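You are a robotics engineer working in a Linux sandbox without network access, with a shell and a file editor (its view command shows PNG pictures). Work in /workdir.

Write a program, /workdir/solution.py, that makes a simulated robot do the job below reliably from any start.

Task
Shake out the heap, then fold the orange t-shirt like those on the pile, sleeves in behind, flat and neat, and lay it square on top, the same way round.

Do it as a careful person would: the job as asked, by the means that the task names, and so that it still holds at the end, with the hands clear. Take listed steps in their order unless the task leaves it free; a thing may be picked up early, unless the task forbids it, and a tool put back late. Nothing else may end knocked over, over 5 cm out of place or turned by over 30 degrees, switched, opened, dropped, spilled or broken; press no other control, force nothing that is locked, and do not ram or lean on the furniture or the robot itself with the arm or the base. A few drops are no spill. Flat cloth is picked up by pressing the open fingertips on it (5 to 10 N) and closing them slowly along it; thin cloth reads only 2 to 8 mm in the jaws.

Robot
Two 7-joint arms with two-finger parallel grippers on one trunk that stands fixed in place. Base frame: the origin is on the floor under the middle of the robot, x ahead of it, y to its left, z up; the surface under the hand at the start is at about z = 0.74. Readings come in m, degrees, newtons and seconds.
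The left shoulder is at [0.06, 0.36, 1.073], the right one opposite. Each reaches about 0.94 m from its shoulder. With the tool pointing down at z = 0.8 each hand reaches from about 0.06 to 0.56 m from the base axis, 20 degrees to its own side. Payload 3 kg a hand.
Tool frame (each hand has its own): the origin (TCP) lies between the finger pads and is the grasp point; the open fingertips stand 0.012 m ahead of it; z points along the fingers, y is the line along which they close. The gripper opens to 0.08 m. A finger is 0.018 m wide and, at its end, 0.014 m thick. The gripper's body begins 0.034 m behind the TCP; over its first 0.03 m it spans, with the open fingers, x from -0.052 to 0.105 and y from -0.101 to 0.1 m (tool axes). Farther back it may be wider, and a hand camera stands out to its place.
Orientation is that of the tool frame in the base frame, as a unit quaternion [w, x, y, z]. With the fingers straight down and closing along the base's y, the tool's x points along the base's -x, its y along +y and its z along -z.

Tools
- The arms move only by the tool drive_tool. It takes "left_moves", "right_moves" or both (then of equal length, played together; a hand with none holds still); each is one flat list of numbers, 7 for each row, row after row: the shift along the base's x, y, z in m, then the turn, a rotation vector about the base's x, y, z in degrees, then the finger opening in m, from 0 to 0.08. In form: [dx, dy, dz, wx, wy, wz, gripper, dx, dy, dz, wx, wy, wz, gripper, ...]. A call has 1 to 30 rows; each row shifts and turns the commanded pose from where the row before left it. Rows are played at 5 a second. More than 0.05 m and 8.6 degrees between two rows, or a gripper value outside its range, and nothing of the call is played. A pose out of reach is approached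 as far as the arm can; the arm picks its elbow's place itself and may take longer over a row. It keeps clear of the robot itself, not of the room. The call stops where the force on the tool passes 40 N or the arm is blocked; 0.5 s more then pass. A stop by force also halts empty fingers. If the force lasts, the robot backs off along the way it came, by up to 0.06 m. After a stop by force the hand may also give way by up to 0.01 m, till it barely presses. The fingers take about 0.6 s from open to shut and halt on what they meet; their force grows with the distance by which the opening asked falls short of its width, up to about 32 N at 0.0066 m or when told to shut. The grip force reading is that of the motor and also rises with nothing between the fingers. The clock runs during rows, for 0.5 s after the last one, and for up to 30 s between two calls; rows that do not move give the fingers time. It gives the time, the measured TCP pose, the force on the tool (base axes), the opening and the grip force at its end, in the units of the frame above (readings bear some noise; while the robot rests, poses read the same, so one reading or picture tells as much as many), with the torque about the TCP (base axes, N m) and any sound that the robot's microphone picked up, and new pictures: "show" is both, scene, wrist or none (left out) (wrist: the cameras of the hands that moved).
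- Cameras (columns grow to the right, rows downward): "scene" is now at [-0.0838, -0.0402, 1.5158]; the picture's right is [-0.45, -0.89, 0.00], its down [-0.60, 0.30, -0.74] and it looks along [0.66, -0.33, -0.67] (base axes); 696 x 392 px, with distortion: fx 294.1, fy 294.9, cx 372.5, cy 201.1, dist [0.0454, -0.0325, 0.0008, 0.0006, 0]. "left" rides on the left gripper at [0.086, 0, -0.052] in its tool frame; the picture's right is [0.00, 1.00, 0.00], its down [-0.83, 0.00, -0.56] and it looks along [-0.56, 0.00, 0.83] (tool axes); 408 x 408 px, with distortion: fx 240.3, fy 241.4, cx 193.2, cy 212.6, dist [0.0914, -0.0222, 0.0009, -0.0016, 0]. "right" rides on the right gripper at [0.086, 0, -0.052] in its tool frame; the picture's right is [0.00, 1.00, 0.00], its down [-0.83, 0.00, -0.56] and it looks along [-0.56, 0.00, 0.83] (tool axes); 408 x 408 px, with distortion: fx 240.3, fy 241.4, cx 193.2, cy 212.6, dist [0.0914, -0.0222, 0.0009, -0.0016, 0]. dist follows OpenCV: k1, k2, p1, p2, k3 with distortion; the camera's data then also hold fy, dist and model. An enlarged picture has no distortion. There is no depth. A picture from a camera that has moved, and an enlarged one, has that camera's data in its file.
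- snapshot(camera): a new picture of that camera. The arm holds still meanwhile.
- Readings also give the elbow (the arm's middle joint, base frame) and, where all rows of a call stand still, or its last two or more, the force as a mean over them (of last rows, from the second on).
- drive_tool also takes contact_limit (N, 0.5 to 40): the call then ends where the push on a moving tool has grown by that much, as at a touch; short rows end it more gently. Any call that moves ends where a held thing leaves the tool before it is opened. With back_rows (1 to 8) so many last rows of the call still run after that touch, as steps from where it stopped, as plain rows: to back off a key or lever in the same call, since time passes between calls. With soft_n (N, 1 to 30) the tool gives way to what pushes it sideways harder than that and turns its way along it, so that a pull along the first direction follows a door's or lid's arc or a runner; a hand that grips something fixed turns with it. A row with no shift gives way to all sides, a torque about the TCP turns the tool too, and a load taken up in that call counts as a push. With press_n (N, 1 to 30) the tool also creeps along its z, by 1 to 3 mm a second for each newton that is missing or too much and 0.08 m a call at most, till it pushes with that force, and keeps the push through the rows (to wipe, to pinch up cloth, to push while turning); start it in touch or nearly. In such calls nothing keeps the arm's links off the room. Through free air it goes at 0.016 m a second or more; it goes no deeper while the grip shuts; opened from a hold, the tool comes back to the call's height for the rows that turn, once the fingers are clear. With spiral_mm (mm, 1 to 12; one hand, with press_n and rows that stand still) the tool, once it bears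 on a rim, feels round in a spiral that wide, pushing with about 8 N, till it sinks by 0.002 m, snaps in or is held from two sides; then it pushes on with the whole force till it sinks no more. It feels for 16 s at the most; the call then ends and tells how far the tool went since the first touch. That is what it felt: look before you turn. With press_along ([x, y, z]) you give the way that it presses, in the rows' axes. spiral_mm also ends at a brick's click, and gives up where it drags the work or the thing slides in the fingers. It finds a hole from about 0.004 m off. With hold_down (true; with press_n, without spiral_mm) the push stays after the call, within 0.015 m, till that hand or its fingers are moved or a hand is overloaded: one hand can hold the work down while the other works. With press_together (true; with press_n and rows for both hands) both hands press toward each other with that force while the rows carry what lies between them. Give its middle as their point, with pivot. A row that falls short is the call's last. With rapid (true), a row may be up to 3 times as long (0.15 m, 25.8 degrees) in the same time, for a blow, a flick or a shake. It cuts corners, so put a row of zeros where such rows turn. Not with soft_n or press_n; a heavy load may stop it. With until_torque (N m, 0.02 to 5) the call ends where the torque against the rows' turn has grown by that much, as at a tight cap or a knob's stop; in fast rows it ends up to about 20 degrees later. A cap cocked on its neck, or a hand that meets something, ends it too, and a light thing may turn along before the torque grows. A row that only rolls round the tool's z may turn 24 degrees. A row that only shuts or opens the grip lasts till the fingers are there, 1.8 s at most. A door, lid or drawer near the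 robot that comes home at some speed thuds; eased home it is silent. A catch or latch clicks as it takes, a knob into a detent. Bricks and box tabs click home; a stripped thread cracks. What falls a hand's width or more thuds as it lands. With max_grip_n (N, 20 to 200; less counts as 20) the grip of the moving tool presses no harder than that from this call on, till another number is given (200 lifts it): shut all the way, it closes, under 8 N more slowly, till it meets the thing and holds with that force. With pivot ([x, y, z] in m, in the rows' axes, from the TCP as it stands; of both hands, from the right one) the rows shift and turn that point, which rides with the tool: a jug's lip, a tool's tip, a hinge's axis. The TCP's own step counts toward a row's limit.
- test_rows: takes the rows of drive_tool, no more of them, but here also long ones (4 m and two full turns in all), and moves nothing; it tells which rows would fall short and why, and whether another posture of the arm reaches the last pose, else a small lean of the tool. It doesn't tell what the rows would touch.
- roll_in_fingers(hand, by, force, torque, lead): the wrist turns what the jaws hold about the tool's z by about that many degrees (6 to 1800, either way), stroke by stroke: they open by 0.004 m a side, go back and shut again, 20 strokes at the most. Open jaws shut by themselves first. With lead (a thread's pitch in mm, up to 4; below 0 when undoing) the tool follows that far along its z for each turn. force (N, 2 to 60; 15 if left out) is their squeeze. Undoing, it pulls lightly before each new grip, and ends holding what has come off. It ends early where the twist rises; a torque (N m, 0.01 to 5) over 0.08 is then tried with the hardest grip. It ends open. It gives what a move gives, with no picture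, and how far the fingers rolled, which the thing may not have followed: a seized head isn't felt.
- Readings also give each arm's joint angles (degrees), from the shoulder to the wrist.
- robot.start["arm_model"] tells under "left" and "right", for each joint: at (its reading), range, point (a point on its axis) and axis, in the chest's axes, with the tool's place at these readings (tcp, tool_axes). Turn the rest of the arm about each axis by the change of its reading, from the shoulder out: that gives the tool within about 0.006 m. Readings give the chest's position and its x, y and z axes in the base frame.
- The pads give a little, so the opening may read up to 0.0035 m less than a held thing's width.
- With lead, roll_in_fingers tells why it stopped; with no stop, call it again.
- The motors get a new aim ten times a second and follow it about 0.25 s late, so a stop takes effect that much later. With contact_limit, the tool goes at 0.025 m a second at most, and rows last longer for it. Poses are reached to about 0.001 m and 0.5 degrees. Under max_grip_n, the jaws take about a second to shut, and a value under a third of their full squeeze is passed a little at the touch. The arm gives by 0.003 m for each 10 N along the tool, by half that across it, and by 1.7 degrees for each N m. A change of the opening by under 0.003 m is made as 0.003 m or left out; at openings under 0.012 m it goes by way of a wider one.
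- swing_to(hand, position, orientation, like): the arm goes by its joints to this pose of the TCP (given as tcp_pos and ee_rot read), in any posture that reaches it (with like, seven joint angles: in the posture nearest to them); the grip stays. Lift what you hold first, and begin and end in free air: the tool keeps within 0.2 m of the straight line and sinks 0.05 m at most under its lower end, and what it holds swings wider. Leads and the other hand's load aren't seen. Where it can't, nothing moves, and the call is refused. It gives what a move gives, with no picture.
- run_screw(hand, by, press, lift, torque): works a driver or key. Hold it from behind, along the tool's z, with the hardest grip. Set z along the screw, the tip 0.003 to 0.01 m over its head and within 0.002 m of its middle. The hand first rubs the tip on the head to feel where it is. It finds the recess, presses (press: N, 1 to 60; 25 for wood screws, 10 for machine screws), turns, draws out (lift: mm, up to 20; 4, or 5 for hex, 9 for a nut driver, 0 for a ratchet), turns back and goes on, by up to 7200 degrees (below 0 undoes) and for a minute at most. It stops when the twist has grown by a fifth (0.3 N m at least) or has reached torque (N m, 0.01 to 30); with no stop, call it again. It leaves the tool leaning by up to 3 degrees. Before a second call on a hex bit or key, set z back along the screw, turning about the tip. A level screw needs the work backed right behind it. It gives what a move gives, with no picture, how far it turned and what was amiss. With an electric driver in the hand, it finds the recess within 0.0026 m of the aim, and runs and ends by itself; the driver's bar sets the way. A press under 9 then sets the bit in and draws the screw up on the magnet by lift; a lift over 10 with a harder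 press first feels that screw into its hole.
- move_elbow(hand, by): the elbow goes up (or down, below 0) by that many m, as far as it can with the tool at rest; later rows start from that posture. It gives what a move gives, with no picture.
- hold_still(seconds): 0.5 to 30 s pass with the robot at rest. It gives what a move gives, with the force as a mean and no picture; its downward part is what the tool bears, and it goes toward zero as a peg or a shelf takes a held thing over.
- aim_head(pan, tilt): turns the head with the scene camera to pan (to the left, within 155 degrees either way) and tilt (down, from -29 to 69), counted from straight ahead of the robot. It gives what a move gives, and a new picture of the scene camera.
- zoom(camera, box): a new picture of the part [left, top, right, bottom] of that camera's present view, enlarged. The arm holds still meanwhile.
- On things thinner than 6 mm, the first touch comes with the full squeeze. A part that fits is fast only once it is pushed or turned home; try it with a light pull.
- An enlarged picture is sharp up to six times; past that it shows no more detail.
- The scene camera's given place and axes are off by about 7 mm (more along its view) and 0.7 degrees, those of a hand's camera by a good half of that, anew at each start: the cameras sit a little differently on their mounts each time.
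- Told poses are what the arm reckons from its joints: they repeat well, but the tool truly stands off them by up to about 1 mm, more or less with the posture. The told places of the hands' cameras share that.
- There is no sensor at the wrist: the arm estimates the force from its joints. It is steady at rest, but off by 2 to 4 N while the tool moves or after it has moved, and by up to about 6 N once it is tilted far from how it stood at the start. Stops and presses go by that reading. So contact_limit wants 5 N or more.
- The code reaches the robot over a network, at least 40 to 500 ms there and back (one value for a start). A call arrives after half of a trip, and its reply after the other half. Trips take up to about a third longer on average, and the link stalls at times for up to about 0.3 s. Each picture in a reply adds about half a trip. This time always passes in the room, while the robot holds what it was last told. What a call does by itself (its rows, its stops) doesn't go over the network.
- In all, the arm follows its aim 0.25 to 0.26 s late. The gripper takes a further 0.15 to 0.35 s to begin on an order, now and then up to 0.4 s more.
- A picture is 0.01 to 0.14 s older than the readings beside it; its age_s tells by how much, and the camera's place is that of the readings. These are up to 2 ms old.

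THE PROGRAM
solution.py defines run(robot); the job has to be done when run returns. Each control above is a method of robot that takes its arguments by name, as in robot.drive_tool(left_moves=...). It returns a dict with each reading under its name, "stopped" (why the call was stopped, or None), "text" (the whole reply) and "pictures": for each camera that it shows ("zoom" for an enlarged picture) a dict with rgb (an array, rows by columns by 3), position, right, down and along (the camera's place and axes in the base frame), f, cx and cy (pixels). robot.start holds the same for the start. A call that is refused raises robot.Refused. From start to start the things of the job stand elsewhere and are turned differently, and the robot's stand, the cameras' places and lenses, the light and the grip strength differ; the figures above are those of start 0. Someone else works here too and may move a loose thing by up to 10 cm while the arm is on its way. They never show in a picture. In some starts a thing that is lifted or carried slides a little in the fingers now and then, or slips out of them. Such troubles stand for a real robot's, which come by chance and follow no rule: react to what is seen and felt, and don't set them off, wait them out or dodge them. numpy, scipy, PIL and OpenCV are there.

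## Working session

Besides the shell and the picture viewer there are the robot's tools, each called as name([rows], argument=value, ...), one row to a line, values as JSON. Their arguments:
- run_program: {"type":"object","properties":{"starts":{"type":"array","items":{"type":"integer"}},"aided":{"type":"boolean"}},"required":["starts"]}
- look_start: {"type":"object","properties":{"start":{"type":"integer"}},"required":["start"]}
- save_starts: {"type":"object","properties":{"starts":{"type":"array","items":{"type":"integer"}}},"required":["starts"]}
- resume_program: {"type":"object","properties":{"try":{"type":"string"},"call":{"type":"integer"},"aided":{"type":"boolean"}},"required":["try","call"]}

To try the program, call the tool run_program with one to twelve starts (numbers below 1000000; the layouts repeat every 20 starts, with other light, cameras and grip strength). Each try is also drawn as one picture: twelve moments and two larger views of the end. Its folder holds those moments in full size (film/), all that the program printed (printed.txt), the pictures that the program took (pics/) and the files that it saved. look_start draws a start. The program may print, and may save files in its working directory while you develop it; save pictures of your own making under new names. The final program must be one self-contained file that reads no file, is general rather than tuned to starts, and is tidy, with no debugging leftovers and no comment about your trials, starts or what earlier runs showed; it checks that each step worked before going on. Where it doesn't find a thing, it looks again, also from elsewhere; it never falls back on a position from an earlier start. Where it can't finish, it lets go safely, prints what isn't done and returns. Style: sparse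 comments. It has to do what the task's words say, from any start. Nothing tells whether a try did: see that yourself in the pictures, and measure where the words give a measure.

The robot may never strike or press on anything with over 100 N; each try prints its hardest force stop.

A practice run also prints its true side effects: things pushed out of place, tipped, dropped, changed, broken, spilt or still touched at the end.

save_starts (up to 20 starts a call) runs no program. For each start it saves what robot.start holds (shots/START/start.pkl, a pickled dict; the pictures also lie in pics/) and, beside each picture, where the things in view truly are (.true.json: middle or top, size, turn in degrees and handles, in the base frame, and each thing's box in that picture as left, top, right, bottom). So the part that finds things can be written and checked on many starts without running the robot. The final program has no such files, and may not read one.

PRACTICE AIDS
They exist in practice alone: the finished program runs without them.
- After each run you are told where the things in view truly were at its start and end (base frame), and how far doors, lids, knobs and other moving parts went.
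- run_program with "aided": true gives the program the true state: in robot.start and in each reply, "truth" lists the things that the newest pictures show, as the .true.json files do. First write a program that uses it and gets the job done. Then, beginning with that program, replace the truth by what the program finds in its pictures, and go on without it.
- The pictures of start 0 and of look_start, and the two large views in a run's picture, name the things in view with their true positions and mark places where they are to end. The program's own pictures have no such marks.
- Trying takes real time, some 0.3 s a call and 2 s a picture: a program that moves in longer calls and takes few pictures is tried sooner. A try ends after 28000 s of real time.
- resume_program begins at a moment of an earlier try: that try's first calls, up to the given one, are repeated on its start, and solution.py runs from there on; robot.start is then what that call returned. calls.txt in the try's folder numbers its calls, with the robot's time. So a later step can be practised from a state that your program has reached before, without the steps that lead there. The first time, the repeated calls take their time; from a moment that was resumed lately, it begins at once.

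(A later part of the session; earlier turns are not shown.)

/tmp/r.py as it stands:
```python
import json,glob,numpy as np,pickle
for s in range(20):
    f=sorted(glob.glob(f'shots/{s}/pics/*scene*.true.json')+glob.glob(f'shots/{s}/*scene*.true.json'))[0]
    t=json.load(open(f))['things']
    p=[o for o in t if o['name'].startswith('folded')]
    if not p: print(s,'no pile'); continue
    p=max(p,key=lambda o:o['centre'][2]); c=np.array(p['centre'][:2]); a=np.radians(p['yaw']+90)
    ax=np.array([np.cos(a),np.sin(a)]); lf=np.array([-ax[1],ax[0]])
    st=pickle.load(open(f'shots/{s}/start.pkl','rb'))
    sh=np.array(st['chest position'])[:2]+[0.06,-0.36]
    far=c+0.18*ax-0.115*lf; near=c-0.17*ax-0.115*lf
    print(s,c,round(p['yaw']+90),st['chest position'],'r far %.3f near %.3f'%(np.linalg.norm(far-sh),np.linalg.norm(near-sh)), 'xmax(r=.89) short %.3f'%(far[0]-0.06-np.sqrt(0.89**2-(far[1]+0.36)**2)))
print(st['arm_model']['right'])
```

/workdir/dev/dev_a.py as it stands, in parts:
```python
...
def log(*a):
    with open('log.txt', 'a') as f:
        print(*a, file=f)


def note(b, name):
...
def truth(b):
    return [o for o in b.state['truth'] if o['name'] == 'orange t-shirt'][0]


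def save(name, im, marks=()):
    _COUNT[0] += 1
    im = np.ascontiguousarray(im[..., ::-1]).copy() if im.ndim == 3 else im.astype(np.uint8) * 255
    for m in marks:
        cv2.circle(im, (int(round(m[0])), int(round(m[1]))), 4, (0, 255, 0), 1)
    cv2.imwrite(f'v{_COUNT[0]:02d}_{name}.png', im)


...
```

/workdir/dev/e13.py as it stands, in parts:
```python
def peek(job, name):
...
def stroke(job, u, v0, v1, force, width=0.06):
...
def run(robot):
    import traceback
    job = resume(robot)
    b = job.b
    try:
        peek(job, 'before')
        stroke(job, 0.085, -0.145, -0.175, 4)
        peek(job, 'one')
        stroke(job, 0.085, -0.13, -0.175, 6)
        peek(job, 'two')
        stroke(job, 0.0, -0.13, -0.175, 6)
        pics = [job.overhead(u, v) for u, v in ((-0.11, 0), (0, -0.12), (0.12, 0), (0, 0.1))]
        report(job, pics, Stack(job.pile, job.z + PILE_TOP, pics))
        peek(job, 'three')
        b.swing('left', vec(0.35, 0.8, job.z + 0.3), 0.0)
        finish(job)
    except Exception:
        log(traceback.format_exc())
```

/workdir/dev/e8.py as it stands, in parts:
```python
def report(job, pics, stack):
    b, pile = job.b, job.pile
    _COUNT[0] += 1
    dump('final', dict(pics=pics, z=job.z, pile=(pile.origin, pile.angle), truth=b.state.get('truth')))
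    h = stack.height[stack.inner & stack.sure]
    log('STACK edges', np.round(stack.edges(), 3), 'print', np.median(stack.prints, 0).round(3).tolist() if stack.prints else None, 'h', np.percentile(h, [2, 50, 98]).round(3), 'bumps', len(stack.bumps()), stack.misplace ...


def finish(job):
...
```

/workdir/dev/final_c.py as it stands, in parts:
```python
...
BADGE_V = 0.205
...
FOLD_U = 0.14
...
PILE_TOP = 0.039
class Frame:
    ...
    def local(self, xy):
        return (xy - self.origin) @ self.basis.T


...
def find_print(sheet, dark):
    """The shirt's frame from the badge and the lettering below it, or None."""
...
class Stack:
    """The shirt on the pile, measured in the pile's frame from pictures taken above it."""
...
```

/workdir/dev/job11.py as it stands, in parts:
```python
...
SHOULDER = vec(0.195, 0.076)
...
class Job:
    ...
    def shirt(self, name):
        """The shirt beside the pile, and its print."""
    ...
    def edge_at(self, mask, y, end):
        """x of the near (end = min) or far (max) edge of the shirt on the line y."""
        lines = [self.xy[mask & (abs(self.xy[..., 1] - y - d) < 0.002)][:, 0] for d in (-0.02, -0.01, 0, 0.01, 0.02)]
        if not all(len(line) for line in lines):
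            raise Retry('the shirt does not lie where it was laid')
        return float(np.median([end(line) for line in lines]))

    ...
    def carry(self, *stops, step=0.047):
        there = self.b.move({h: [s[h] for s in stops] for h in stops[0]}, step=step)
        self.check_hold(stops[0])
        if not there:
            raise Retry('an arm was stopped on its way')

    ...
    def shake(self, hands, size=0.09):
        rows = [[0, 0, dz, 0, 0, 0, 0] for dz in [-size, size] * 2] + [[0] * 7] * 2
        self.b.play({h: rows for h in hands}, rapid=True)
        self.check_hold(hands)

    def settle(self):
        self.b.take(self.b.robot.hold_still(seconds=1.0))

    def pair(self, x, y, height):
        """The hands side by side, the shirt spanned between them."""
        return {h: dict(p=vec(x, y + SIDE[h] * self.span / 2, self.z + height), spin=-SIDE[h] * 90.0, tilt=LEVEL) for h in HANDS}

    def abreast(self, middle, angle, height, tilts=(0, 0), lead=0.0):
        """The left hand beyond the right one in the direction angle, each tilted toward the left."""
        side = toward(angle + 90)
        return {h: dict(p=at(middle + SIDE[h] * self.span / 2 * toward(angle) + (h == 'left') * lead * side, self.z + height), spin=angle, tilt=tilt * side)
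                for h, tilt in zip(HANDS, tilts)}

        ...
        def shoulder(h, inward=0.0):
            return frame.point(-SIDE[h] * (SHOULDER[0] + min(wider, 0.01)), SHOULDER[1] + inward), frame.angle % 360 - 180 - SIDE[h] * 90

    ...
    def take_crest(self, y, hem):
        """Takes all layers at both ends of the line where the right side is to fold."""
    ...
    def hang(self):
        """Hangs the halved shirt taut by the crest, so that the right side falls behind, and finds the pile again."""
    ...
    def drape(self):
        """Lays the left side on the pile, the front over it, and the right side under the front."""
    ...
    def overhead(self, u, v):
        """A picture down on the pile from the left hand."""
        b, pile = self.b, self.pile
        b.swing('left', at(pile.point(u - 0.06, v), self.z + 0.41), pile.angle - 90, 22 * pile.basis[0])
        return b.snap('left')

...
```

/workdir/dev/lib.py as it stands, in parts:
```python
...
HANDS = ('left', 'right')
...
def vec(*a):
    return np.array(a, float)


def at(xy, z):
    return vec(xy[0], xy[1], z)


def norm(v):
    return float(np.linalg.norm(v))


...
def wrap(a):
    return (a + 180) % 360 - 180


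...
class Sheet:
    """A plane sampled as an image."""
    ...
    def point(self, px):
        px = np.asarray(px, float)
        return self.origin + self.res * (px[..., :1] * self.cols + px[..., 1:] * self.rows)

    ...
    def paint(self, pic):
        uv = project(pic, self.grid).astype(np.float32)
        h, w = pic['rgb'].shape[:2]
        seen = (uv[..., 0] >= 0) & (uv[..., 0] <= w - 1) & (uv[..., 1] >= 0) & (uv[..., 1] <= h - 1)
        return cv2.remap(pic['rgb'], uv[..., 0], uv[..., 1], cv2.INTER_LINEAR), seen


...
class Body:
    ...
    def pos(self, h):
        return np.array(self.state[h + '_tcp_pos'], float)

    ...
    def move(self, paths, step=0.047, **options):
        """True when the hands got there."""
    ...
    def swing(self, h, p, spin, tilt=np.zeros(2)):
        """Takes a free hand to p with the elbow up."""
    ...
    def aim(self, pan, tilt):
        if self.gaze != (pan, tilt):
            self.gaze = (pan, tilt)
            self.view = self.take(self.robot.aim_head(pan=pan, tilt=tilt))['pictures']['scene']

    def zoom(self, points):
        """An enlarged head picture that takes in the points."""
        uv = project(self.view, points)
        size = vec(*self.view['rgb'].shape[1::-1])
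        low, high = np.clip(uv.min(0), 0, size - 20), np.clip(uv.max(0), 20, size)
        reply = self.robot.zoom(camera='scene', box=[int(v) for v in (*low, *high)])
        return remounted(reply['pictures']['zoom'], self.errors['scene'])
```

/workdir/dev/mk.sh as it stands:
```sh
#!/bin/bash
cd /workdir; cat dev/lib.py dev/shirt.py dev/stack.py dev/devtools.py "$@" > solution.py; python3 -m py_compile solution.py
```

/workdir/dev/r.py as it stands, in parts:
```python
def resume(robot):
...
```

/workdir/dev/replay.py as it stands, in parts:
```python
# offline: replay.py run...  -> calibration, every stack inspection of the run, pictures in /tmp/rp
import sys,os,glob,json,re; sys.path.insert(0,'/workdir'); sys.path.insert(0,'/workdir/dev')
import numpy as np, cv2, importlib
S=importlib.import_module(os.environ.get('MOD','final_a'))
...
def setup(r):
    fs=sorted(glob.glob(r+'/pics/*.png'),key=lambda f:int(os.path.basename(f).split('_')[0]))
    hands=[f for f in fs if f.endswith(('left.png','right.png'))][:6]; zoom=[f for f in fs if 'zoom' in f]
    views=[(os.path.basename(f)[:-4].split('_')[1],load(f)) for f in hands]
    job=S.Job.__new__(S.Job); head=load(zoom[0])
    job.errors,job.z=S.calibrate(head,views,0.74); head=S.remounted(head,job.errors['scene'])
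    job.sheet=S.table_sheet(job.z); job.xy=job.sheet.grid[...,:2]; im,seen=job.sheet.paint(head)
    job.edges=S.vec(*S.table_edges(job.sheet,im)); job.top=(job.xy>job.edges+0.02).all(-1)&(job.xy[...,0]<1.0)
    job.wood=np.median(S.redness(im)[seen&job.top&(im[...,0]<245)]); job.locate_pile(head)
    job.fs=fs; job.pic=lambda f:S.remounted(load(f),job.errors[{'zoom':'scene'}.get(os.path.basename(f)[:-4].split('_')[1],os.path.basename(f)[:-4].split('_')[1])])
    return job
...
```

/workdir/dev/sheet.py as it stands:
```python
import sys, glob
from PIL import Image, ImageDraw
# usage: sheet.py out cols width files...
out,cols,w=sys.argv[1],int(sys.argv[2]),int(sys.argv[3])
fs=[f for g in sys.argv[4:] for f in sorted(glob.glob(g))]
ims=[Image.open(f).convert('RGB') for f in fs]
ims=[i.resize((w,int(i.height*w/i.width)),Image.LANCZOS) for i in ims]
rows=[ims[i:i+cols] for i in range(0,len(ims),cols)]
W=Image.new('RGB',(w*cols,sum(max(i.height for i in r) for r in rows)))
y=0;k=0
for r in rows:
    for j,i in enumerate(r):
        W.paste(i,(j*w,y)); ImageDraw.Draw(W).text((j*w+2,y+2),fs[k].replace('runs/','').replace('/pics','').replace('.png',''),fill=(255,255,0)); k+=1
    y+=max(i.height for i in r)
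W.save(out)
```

View /tmp/s.png

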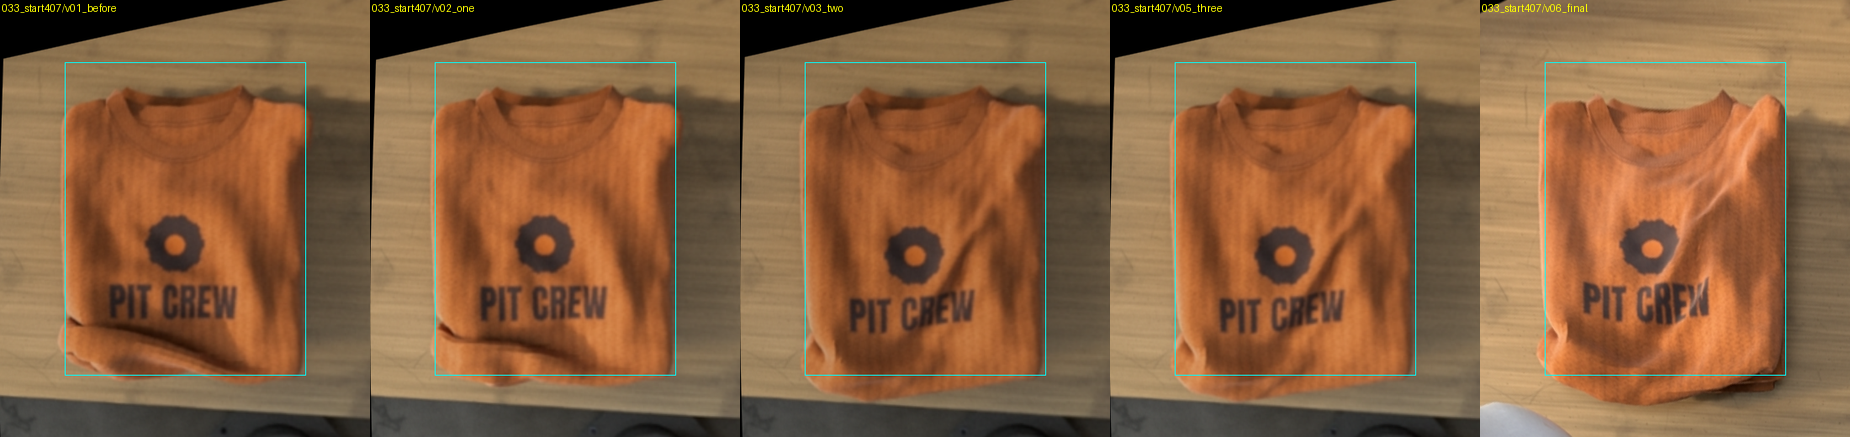

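```bash
cd /workdir; python3 - <<'E'
s=open('dev/e13.py').read()
a=s.index("        peek(job, 'before')"); b=s.index("        pics = [job.overhead")
s=s[:a]+"""        stroke(job, 0.08, 0.075, 0.095, 6)
        peek(job, 'one')
        stroke(job, 0.08, -0.07, -0.05, 6)
        peek(job, 'two')
        stroke(job, 0.08, 0.075, 0.095, 6)
"""+s[b:]
open('dev/e13.py','w').write(s)
E
bash dev/mk.sh dev/job11.py dev/e8.py dev/r.py dev/e13.py
```

```text
(no output)
```

resume_program(try="030_start407", call=79, aided=true)

```text
start 407: the program ran to its end; ended at 219 s after 29 calls; force stops 0; side effects: none; picture: runs/034_start407/film.png
truly, at the start (base frame, m): orange t-shirt middle [0.648, -0.213, 0.784], its own corners (two of the hem, then the upper outer ends) [[0.742, -0.205, 0.743], [0.638, -0.231, 0.742], [0.729, -0.088, 0.752], [0.717, -0.272, 0.741]], the middle of its top edge [0.539, -0.181, 0.744], 12% lying open; folded orange t-shirt middle [0.588, 0.334, 0.769], turned -86.0 degrees; folded orange t-shirt middle [0.603, 0.343, 0.749], turned -89.0 degrees
truly, at the end (base frame, m): orange t-shirt middle [0.546, 0.335, 0.794], its own corners (two of the hem, then the upper outer ends) [[0.622, 0.317, 0.785], [0.695, 0.267, 0.781], [0.636, 0.366, 0.788], [0.593, 0.285, 0.788]], the middle of its top edge [0.728, 0.349, 0.781], 28% lying open
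```

```bash
cd /workdir; grep -v joints runs/034_start407/log.txt | cut -c1-220; python3 dev/sheet.py /tmp/s.png 5 370 runs/033_start407/v01*.png runs/034_start407/v*.png
```

```text
[180.8] stroked: l [0.677, 0.419, 0.812] o=0.06 r [0.451, -0.58, 1.04] o=0.035
      truth [[0.622, 0.317, 0.785], [0.695, 0.267, 0.781], [0.636, 0.366, 0.788], [0.593, 0.285, 0.788]] neck [0.728, 0.349, 0.781] open 0.28 top 0.849
[184.4] one: l [0.47, 0.266, 1.15] o=0.06 r [0.451, -0.58, 1.04] o=0.035
      truth [[0.622, 0.317, 0.785], [0.695, 0.267, 0.781], [0.636, 0.366, 0.789], [0.593, 0.285, 0.788]] neck [0.728, 0.349, 0.781] open 0.28 top 0.849
[190.3] stroked: l [0.532, 0.411, 0.816] o=0.06 r [0.451, -0.579, 1.04] o=0.035
      truth [[0.622, 0.317, 0.784], [0.695, 0.267, 0.781], [0.636, 0.366, 0.788], [0.593, 0.285, 0.788]] neck [0.728, 0.349, 0.781] open 0.28 top 0.849
[193.8] two: l [0.47, 0.267, 1.15] o=0.06 r [0.451, -0.579, 1.04] o=0.035
      truth [[0.622, 0.317, 0.785], [0.695, 0.267, 0.781], [0.636, 0.366, 0.788], [0.593, 0.285, 0.788]] neck [0.728, 0.349, 0.781] open 0.28 top 0.849
[199.5] stroked: l [0.676, 0.42, 0.818] o=0.06 r [0.451, -0.579, 1.04] o=0.035
      truth [[0.622, 0.317, 0.785], [0.695, 0.267, 0.781], [0.636, 0.366, 0.788], [0.593, 0.285, 0.788]] neck [0.728, 0.349, 0.781] open 0.28 top 0.849
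STACK edges [0.144 0.19  0.144 0.17 ] print [0.01, -0.03, -2.837] h [0.01  0.026 0.052] bumps 5 None the shirt does not lie flat
[213.1] three: l [0.47, 0.267, 1.15] o=0.06 r [0.451, -0.579, 1.04] o=0.035
      truth [[0.622, 0.317, 0.785], [0.695, 0.267, 0.781], [0.636, 0.366, 0.788], [0.593, 0.285, 0.788]] neck [0.728, 0.349, 0.781] open 0.28 top 0.849
RESULT {'corners': [[0.133, -0.168], [-0.127, -0.185], [-0.147, 0.121], [0.141, 0.127]], 'own_corners': [[-0.019, 0.034], [-0.073, 0.104], [0.029, 0.051], [-0.049, 0.004]], 'neck': [0.006, 0.142]} top 0.07
```

View /tmp/s.png

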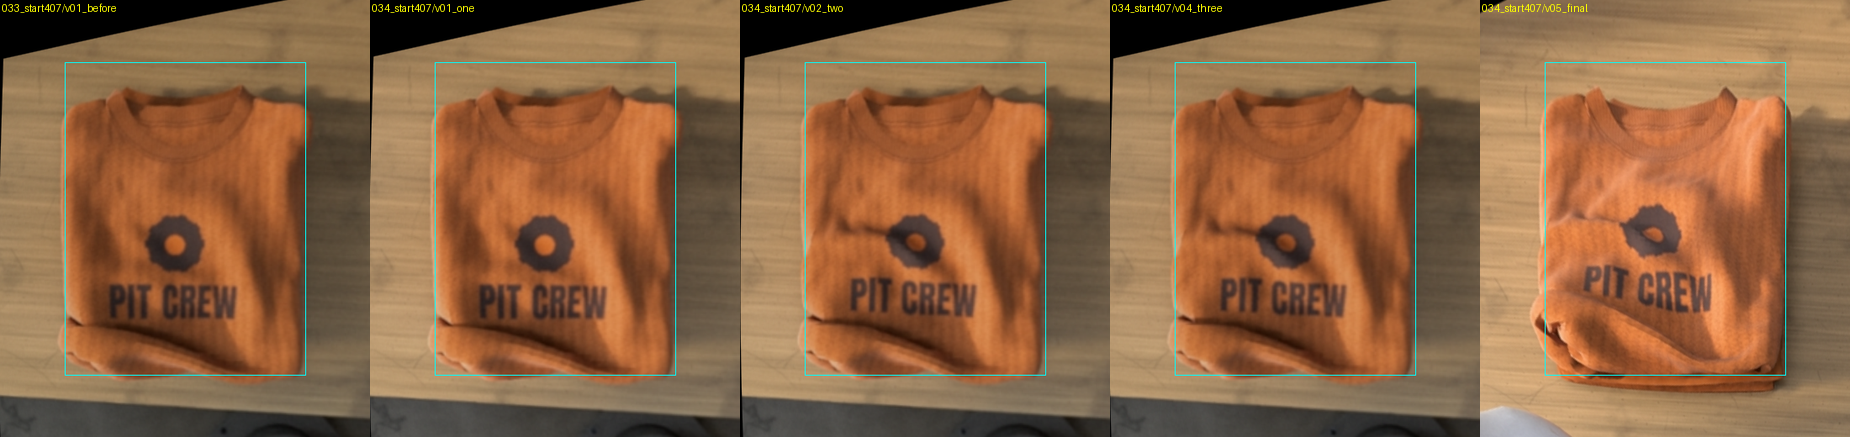

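```bash
cd /workdir; cat > dev/e14.py <<'E'


def lay_variant(job, name, vs=(0.04, 0.04, 0.025, 0.025, 0.025, 0.012), rise=(0,) * 6, spin=0.0, hs=(0.525, 0.455, 0.345, 0.28, 0.235, 0.16), leads=(0, 0, 0, 0, 0, 0), rt=(35, 40, 55, 65, 65, 45)):
    b, pile = job.b, job.pile

    def over(u, v, height, tilts, lead=0.0, up=0.0, spin=0.0):
        poses = job.abreast(pile.point(u, v - 0.159 + job.span / 2), pile.angle, PILE_TOP + height, tilts, lead)
        poses['right']['p'][2] += up
        poses['right']['spin'] += spin
        return poses

    turn = next(u for u in np.arange(0.17, -0.3, -0.005) if norm(over(u, 0.025, 0.27, (0, 0))['right']['p'] - b.shoulder['right']) < 0.925)
    lead = min(0.04, 0.17 - turn)
    us = (-0.125, -0.035, min(0.075, turn), turn, turn, 0.0)
    lt = (-25,) * 5 + (-15,)
    path = [over(u, v, h, (l, r), le + extra, up, spin) for u, v, h, l, r, le, extra, up in zip(us, vs, hs, lt, rt, (0, 0, 0, lead, lead, 0), leads, rise)]
    job.carry(over(-0.125, vs[0], 0.56, (-25, rt[0]), 0, 0, spin))
    job.shake(HANDS, 0.04)
    job.carry(path[0])
    job.settle()
    job.carry(*path[1:5], step=0.025)
    job.carry(path[5], over(-0.12, 0.0, 0.035, (15, 30)), step=0.025)
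    b.aim(30, 45)
    sheet = Sheet(at(pile.point(0.22, 0.26), job.z + 0.056), at(-pile.basis[1], 0), at(-pile.basis[0], 0), (0.52, 0.44), 0.001)
    im = sheet.paint(b.zoom(sheet.point([[0, 0], [440, 0], [0, 520], [440, 520]])))[0].copy()
    cv2.rectangle(im, (220 - 143, 260 - 186), (220 + 143, 260 + 186), (0, 255, 255), 1)
    save(name, im)
    note(b, name)
    t = truth(b)
    log('   ', name, 'turn', round(turn, 3), {k: pile.local(np.array(t[k])[..., :2]).round(3).tolist() for k in ('corners', 'neck')}, 'top', round(t['top_z'] - 0.779, 3))
    job.carry(over(0.0, 0.012, 0.25, (-15, 45)), over(0.0, 0.02, 0.45, (-25, 40)), over(-0.08, 0.03, 0.56, (-25, 35)), step=0.04)


def run(robot):
    import traceback
    job = resume(robot)
    b = job.b
    b.aim(0, 45)
    try:
        job.take_crest(float(np.clip(job.pile_y - 0.235, -0.035, 0.01)), HEM)
        job.hang()
        for name, how in VARIANTS:
            lay_variant(job, name, **how)
    except Exception:
        log(traceback.format_exc())


HEM = 0.704
VARIANTS = [
    ('base', {}),
    ('constv', dict(vs=(0.012,) * 6)),
    ('rise', dict(rise=(0, 0, 0.01, 0.02, 0.045, 0.04))),
    ('spin30', dict(spin=30.0)),
    ('farward', dict(vs=(0.015, 0.015, 0.03, 0.045, 0.045, 0.025))),
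    ('lead', dict(leads=(0, 0, 0, 0.01, 0.02, 0.05))),
    ('base2', {}),
]
E
bash dev/mk.sh dev/job11.py dev/e8.py dev/r.py dev/e14.py
```

```text
(no output)
```

resume_program(try="030_start407", call=57, aided=true)

```text
start 407: the program ran to its end; ended at 290 s after 68 calls; force stops 0; side effects: work tee is still touched; picture: runs/035_start407/film.png
truly, at the start (base frame, m): orange t-shirt middle [0.648, -0.213, 0.784], its own corners (two of the hem, then the upper outer ends) [[0.742, -0.205, 0.743], [0.638, -0.231, 0.742], [0.729, -0.088, 0.752], [0.717, -0.272, 0.741]], the middle of its top edge [0.539, -0.181, 0.744], 12% lying open; folded orange t-shirt middle [0.588, 0.334, 0.769], turned -86.0 degrees; folded orange t-shirt middle [0.603, 0.343, 0.749], turned -89.0 degrees
truly, at the end (base frame, m): orange t-shirt middle [0.547, 0.267, 1.13], its own corners (two of the hem, then the upper outer ends) [[0.488, 0.252, 0.858], [0.505, 0.229, 1.025], [0.667, 0.24, 1.156], [0.636, 0.284, 0.848]], the middle of its top edge [0.774, 0.271, 1.203], 10% lying open
```

```bash
cd /workdir; grep -v -e joints -e truth runs/035_start407/log.txt | cut -c1-220; python3 dev/sheet.py /tmp/s.png 4 440 runs/035_start407/v0[2-9]*.png
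```

```text
[123.2] halved: l [0.5, 0.55, 0.99] o=0.0353 r [0.4, -0.5, 0.88] o=0.035
halved: fold 0.402 half 0.362 by hem 0.381 skew -0.002 badge 0.013 turn -3.6
[138.3] pinched: l [0.684, -0.18, 0.76] o=0.0078 r [0.426, -0.163, 0.758] o=0.0079
pile [0.5868 0.3343] 3.41
[148.0] face: l [0.705, 0.009, 1.319] o=0.0072 r [0.495, -0.168, 1.32] o=0.0074
[165.9] base: l [0.71, 0.221, 0.814] o=0.0065 r [0.435, 0.205, 0.814] o=0.0071
    base turn 0.155 {'corners': [[0.127, -0.175], [-0.126, -0.182], [-0.12, 0.142], [0.137, 0.139]], 'neck': [-0.002, 0.152]} top 0.058
[184.9] constv: l [0.71, 0.221, 0.814] o=0.0058 r [0.436, 0.204, 0.813] o=0.007
    constv turn 0.155 {'corners': [[0.137, -0.182], [-0.123, -0.184], [-0.118, 0.142], [0.132, 0.132]], 'neck': [0.001, 0.149]} top 0.049
[204.0] rise: l [0.711, 0.222, 0.814] o=0.0049 r [0.434, 0.205, 0.815] o=0.0066
    rise turn 0.155 {'corners': [[0.122, -0.182], [-0.122, -0.184], [-0.114, 0.142], [0.149, 0.118]], 'neck': [0.007, 0.144]} top 0.063
[223.6] spin30: l [0.71, 0.221, 0.814] o=0.0048 r [0.434, 0.206, 0.813] o=0.0065
    spin30 turn 0.155 {'corners': [[0.121, -0.211], [-0.12, -0.184], [-0.111, 0.151], [0.138, 0.137]], 'neck': [-0.0, 0.153]} top 0.056
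[245.2] farward: l [0.711, 0.222, 0.813] o=0.0048 r [0.437, 0.206, 0.814] o=0.0061
    farward turn 0.155 {'corners': [[-0.12, -0.181], [-0.119, 0.144], [0.115, 0.159], [0.137, -0.233]], 'neck': [-0.002, 0.158]} top 0.06
[264.7] lead: l [0.71, 0.221, 0.815] o=0.0048 r [0.435, 0.205, 0.814] o=0.0059
    lead turn 0.155 {'corners': [[0.119, -0.241], [-0.12, -0.182], [-0.119, 0.143], [0.132, 0.153]], 'neck': [-0.001, 0.155]} top 0.064
[284.8] base2: l [0.71, 0.222, 0.814] o=0.0048 r [0.436, 0.205, 0.815] o=0.0058
    base2 turn 0.155 {'corners': [[0.114, -0.239], [-0.119, -0.182], [-0.119, 0.144], [0.127, 0.155]], 'neck': [-0.002, 0.157]} top 0.066
```

View /tmp/s.png

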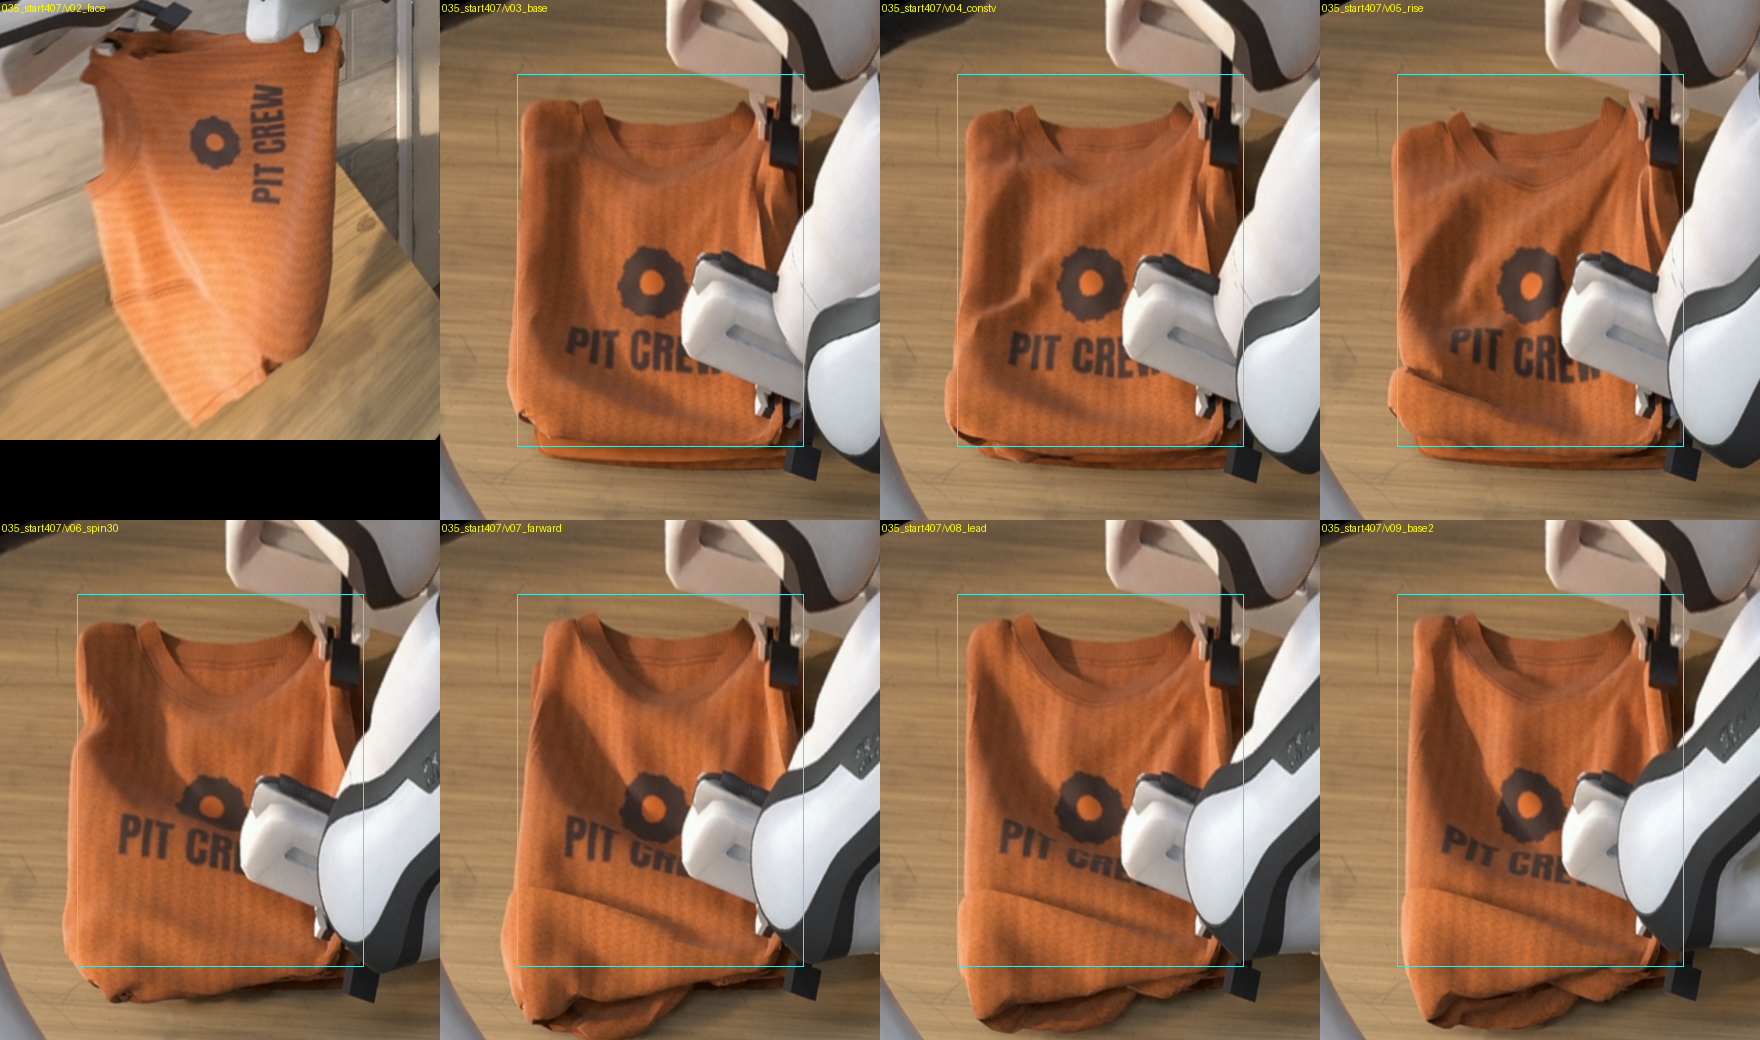

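```bash
cd /workdir; cp dev/final_c.py solution.py; python3 - <<'E'
import re,glob,numpy as np,ast
for d in sorted(glob.glob('runs/02[0129]_*')+glob.glob('runs/03[1-5]_*')):
    try: L=open(d+'/log.txt').read().split('\n')
    except: continue
    hv=None
    for i,l in enumerate(L):
        if l.startswith('halved: fold'): hv=l[8:]
        m=re.search(r'face: l (\[.*?\]) o=([\d.]+) r (\[.*?\]) o=([\d.]+)',l)
        if m and 'truth' in L[i+2]:
            lp,rp=np.array(eval(m[1])),np.array(eval(m[3])); t=re.search(r'truth (\[\[.*?\]\]) neck (\[.*?\])',L[i+2]); c=np.array(eval(t[1])); n=np.array(eval(t[2]))
            e=(lp-rp)/np.linalg.norm(lp-rp); s=np.array([-e[1],e[0],0])
            hem=c[:2][np.argmin(c[:2,2])]; sl=c[2:][np.argmin(c[2:,2])]
            st=[x for x in L[i:] if x.startswith('STACK')]
            f=lambda p:f"{(p-lp)@e:+.3f} {(p-lp)@s:+.3f} {p[2]-lp[2]:.3f}"
            print(d[5:].ljust(14),'span %.3f'%np.linalg.norm(lp-rp),'hem',f(hem),'sleeve',f(sl),'|',hv,'|',re.search(r'h \[.*?\]',st[0])[0] if st else '')
E
```

```text
020_start14    span 0.270 hem -0.082 -0.054 -0.412 sleeve -0.050 +0.005 -0.478 | fold 0.404 half 0.377 by hem 0.385 skew 0.004 badge 0.01 turn -3.9 | 
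020_start4     span 0.268 hem -0.024 -0.063 -0.392 sleeve -0.045 +0.008 -0.481 | fold 0.404 half 0.387 by hem 0.387 skew 0.004 badge 0.004 turn -2.4 | 
020_start5     span 0.260 hem -0.011 -0.050 -0.400 sleeve -0.029 +0.013 -0.478 | fold 0.398 half 0.382 by hem 0.391 skew 0.01 badge 0.006 turn -1.5 | 
021_start0     span 0.280 hem -0.035 -0.063 -0.388 sleeve -0.079 +0.013 -0.477 | fold 0.376 half 0.376 by hem 0.373 skew -0.004 badge 0.004 turn -2.1 | h [0.014 0.024 0.042]
021_start13    span 0.264 hem -0.024 -0.046 -0.385 sleeve -0.100 +0.019 -0.480 | fold 0.392 half 0.368 by hem 0.387 skew -0.008 badge -0.004 turn -0.2 | h [0.01  0.026 0.058]
021_start16    span 0.276 hem -0.076 -0.081 -0.375 sleeve -0.120 +0.023 -0.468 | fold 0.4 half 0.391 by hem 0.379 skew -0.004 badge -0.001 turn -5.1 | h [0.014 0.028 0.058]
021_start2     span 0.263 hem -0.042 -0.038 -0.405 sleeve -0.089 +0.011 -0.471 | fold 0.392 half 0.368 by hem 0.381 skew -0.008 badge 0.01 turn -1.9 | h [0.01  0.022 0.038]
021_start8     span 0.278 hem -0.019 -0.060 -0.381 sleeve -0.076 +0.016 -0.482 | fold 0.376 half 0.376 by hem 0.375 skew 0.006 badge 0.002 turn -1.9 | h [0.012 0.026 0.042]
021_start9     span 0.276 hem -0.009 -0.063 -0.369 sleeve -0.077 +0.013 -0.477 | fold 0.398 half 0.368 by hem 0.377 skew 0.004 badge -0.006 turn 0.4 | h [0.014 0.022 0.038]
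022_start10    span 0.274 hem -0.040 -0.048 -0.396 sleeve -0.126 +0.019 -0.474 | fold 0.396 half 0.371 by hem 0.379 skew 0.006 badge 0.008 turn -2.8 | h [0.012 0.024 0.036]
022_start11    span 0.274 hem -0.026 -0.038 -0.386 sleeve -0.117 +0.020 -0.479 | fold 0.396 half 0.37 by hem 0.377 skew -0.002 badge -0.004 turn -0.4 | h [0.012 0.022 0.032]
022_start12    span 0.273 hem -0.035 -0.036 -0.391 sleeve -0.078 +0.009 -0.478 | fold 0.386 half 0.374 by hem 0.379 skew -0.004 badge -0.001 turn -1.4 | h [0.012 0.024 0.054]
022_start17    span 0.276 hem +0.011 -0.062 -0.373 sleeve -0.057 +0.006 -0.480 | fold 0.388 half 0.366 by hem 0.377 skew -0.002 badge -0.006 turn 1.5 | h [0.014 0.022 0.034]
022_start17    span 0.278 hem -0.056 -0.042 -0.421 sleeve -0.087 +0.043 -0.481 | fold 0.398 half 0.373 by hem 0.375 skew -0.002 badge 0.0 turn -2.4 | h [0.014 0.026 0.036]
022_start18    span 0.276 hem -0.005 -0.065 -0.346 sleeve -0.115 +0.014 -0.460 | fold 0.386 half 0.379 by hem 0.377 skew 0.01 badge 0.003 turn -3.3 | h [0.012 0.026 0.044]
022_start19    span 0.275 hem -0.018 -0.022 -0.362 sleeve -0.099 -0.001 -0.473 | fold 0.382 half 0.365 by hem 0.377 skew -0.002 badge 0.014 turn -2.6 | h [0.014 0.024 0.052]
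022_start7     span 0.268 hem -0.016 -0.064 -0.376 sleeve -0.110 +0.054 -0.474 | fold 0.382 half 0.365 by hem 0.383 skew -0.006 badge -0.005 turn -0.6 | h [0.01  0.028 0.064]
029_start343   span 0.277 hem -0.023 -0.047 -0.372 sleeve -0.121 +0.012 -0.469 | fold 0.396 half 0.371 by hem 0.377 skew 0.004 badge 0.005 turn -4.6 | h [0.014 0.022 0.042]
029_start352   span 0.276 hem -0.050 -0.051 -0.402 sleeve -0.072 +0.006 -0.479 | fold 0.4 half 0.372 by hem 0.379 skew -0.004 badge 0.007 turn -1.6 | h [0.012 0.022 0.04 ]
029_start353   span 0.268 hem -0.020 -0.039 -0.381 sleeve -0.066 +0.015 -0.478 | fold 0.408 half 0.374 by hem 0.385 skew -0.008 badge -0.0 turn 1.2 | h [0.01  0.022 0.052]
029_start354   span 0.272 hem -0.087 -0.088 -0.354 sleeve -0.125 +0.057 -0.476 | fold 0.38 half 0.374 by hem 0.381 skew 0.0 badge -0.019 turn 5.0 | h [0.012 0.034 0.052]
031_start407   span 0.273 hem -0.049 -0.013 -0.409 sleeve -0.120 +0.013 -0.481 | fold 0.402 half 0.362 by hem 0.381 skew -0.002 badge 0.013 turn -3.6 | h [0.012 0.024 0.052]
032_start407   span 0.272 hem -0.049 -0.014 -0.410 sleeve -0.119 +0.014 -0.480 | fold 0.402 half 0.362 by hem 0.381 skew -0.002 badge 0.013 turn -3.6 | 
035_start407   span 0.275 hem -0.036 -0.039 -0.393 sleeve -0.109 +0.013 -0.475 | fold 0.402 half 0.362 by hem 0.381 skew -0.002 badge 0.013 turn -3.6 | 
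```

```bash
cd /workdir; cat > /tmp/hm.py <<'E'
import sys,os; os.environ['MOD']='final_c'; sys.path.insert(0,'/workdir/dev')
from replay import *
for r in sys.argv[1:]:
    job=setup(r); L=[f for f in job.fs if f.endswith('left.png')][3:]; n=r.split('/')[-1]
    if len(L)<4: continue
    out=[]
    for fs in (L[:4],L[-4:]):
        pics=[job.pic(f) for f in fs]; st=S.Stack(job.pile,job.z+S.PILE_TOP,pics)
        h=np.clip((st.height-0.005)/0.055,0,1); im=cv2.applyColorMap((h*255).astype(np.uint8),cv2.COLORMAP_JET); im[~st.sure]//=4
        im[~st.shapes[1]]=0; out.append(im)
    im=np.vstack(out); cv2.putText(im,n[4:],(3,12),0,0.45,(255,255,255),1); cv2.imwrite(f'/tmp/rp/h_{n}.png',im)
E
ls -d runs/030_* runs/023_* | OMP_NUM_THREADS=1 xargs -P 6 -n 1 python3 /tmp/hm.py; python3 - <<'E'
import cv2,glob,numpy as np
ims=[cv2.imread(f) for f in sorted(glob.glob('/tmp/rp/h_0*.png'))]
ims=[i[:,25:-25] for i in ims]
while len(ims)%11: ims.append(ims[0]*0)
cv2.imwrite('/tmp/s.png',np.vstack([np.hstack(ims[i:i+11]) for i in range(0,len(ims),11)]))
E
```

```text
(no output)
```

View /tmp/s.png

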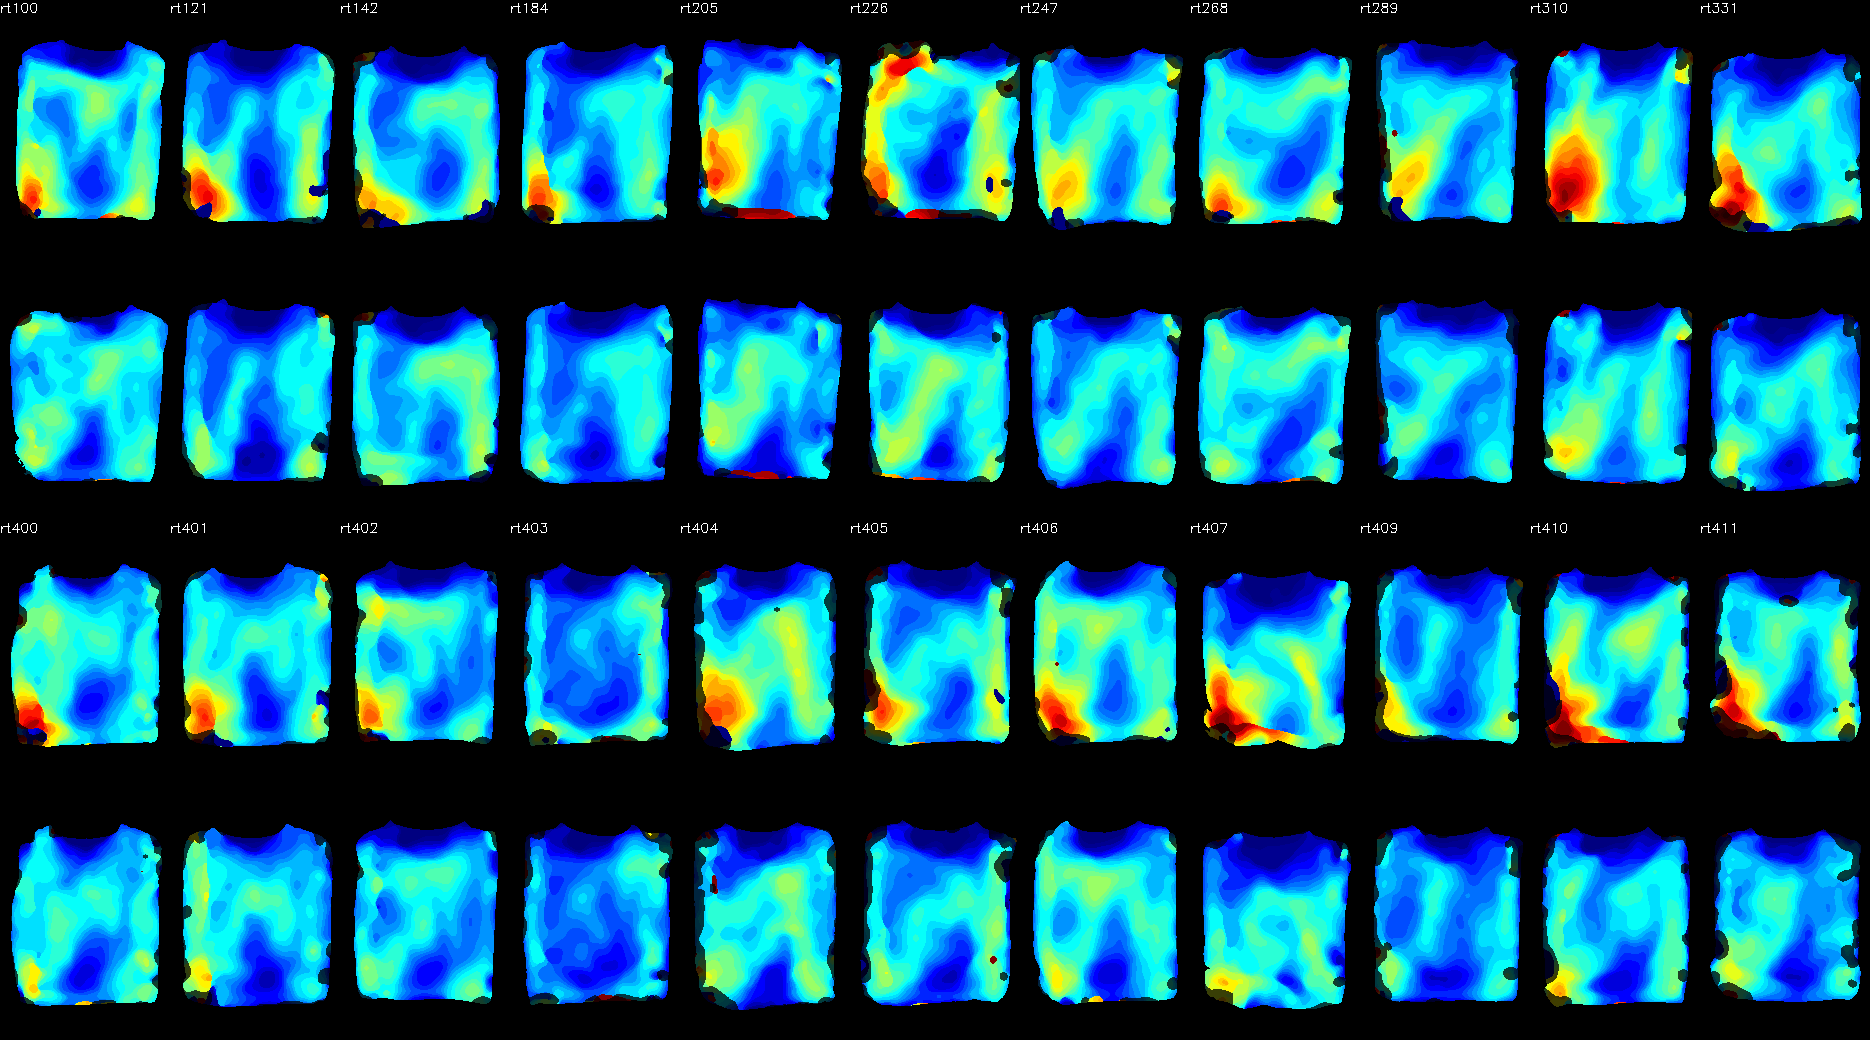

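```bash
cd /workdir; cat > dev/e15.py <<'E'


def gauge(job, y, hem, name):
    mask, dark = job.shirt(name)
    frame, fold = find_print(job.sheet, dark), job.edge_at(mask, y - FOLD_U, min)
    if frame is None:
        log(name, 'no print', fold)
        return
    badge = frame.point(0, BADGE_V)
    log(name, 'fold', round(fold, 3), 'half', round(badge[0] + BADGE_V - fold, 3), 'by hem', round(0.683 - hem + fold, 3), 'badge', badge.round(3), 'turn', round(wrap(frame.angle - 180), 1))


def run(robot):
    import traceback
    job = resume(robot)
    b = job.b
    b.aim(0, 45)
    try:
        y, hem = float(np.clip(job.pile_y - 0.235, -0.035, 0.01)), HEM
        job.span = 2 * SHOULDER[0]
        end = (b.pos('left')[0] + b.pos('right')[0]) / 2
        gauge(job, y, hem, 'high')
        job.carry(job.pair(end, y, 0.03), job.pair(end + 0.02, y, 0.028), step=0.02)
        gauge(job, y, hem, 'low20')
        for more in (0.03, 0.04):
            job.carry(job.pair(end + more, y, 0.028), step=0.02)
            gauge(job, y, hem, f'low{int(more * 1000)}')
        b.move({h: [dict(grip=0.035), {}, dict(p=b.pos(h) + vec(0.02, 0, 0.07))] for h in HANDS}, step=0.025)
        b.swing('left', vec(0.5, 0.55, job.z + 0.25), 0.0)
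        b.swing('right', vec(0.4, -0.5, job.z + 0.14), 0.0)
        job.take_crest(y, hem)
        job.hang()
        job.drape()
        pics = [job.overhead(u, v) for u, v in ((-0.11, 0), (0, -0.12), (0.12, 0), (0, 0.1))]
        report(job, pics, Stack(job.pile, job.z + PILE_TOP, pics))
        b.swing('left', vec(0.35, 0.8, job.z + 0.3), 0.0)
        finish(job)
    except Exception:
        log(traceback.format_exc())


HEM = 0.704
E
bash dev/mk.sh dev/job11.py dev/e8.py dev/r.py dev/e15.py
```

```text
(no output)
```

resume_program(try="030_start407", call=53, aided=true)

```text
start 407: the program ran to its end; ended at 187 s after 39 calls; force stops 1, the hardest at 40 N; side effects: none; picture: runs/036_start407/film.png
truly, at the start (base frame, m): orange t-shirt middle [0.648, -0.213, 0.784], its own corners (two of the hem, then the upper outer ends) [[0.742, -0.205, 0.743], [0.638, -0.231, 0.742], [0.729, -0.088, 0.752], [0.717, -0.272, 0.741]], the middle of its top edge [0.539, -0.181, 0.744], 12% lying open; folded orange t-shirt middle [0.588, 0.334, 0.769], turned -86.0 degrees; folded orange t-shirt middle [0.603, 0.343, 0.749], turned -89.0 degrees
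truly, at the end (base frame, m): orange t-shirt middle [0.567, 0.33, 0.793], its own corners (two of the hem, then the upper outer ends) [[0.68, 0.346, 0.782], [0.71, 0.262, 0.793], [0.646, 0.358, 0.796], [0.615, 0.291, 0.787]], the middle of its top edge [0.741, 0.341, 0.781], 28% lying open
```

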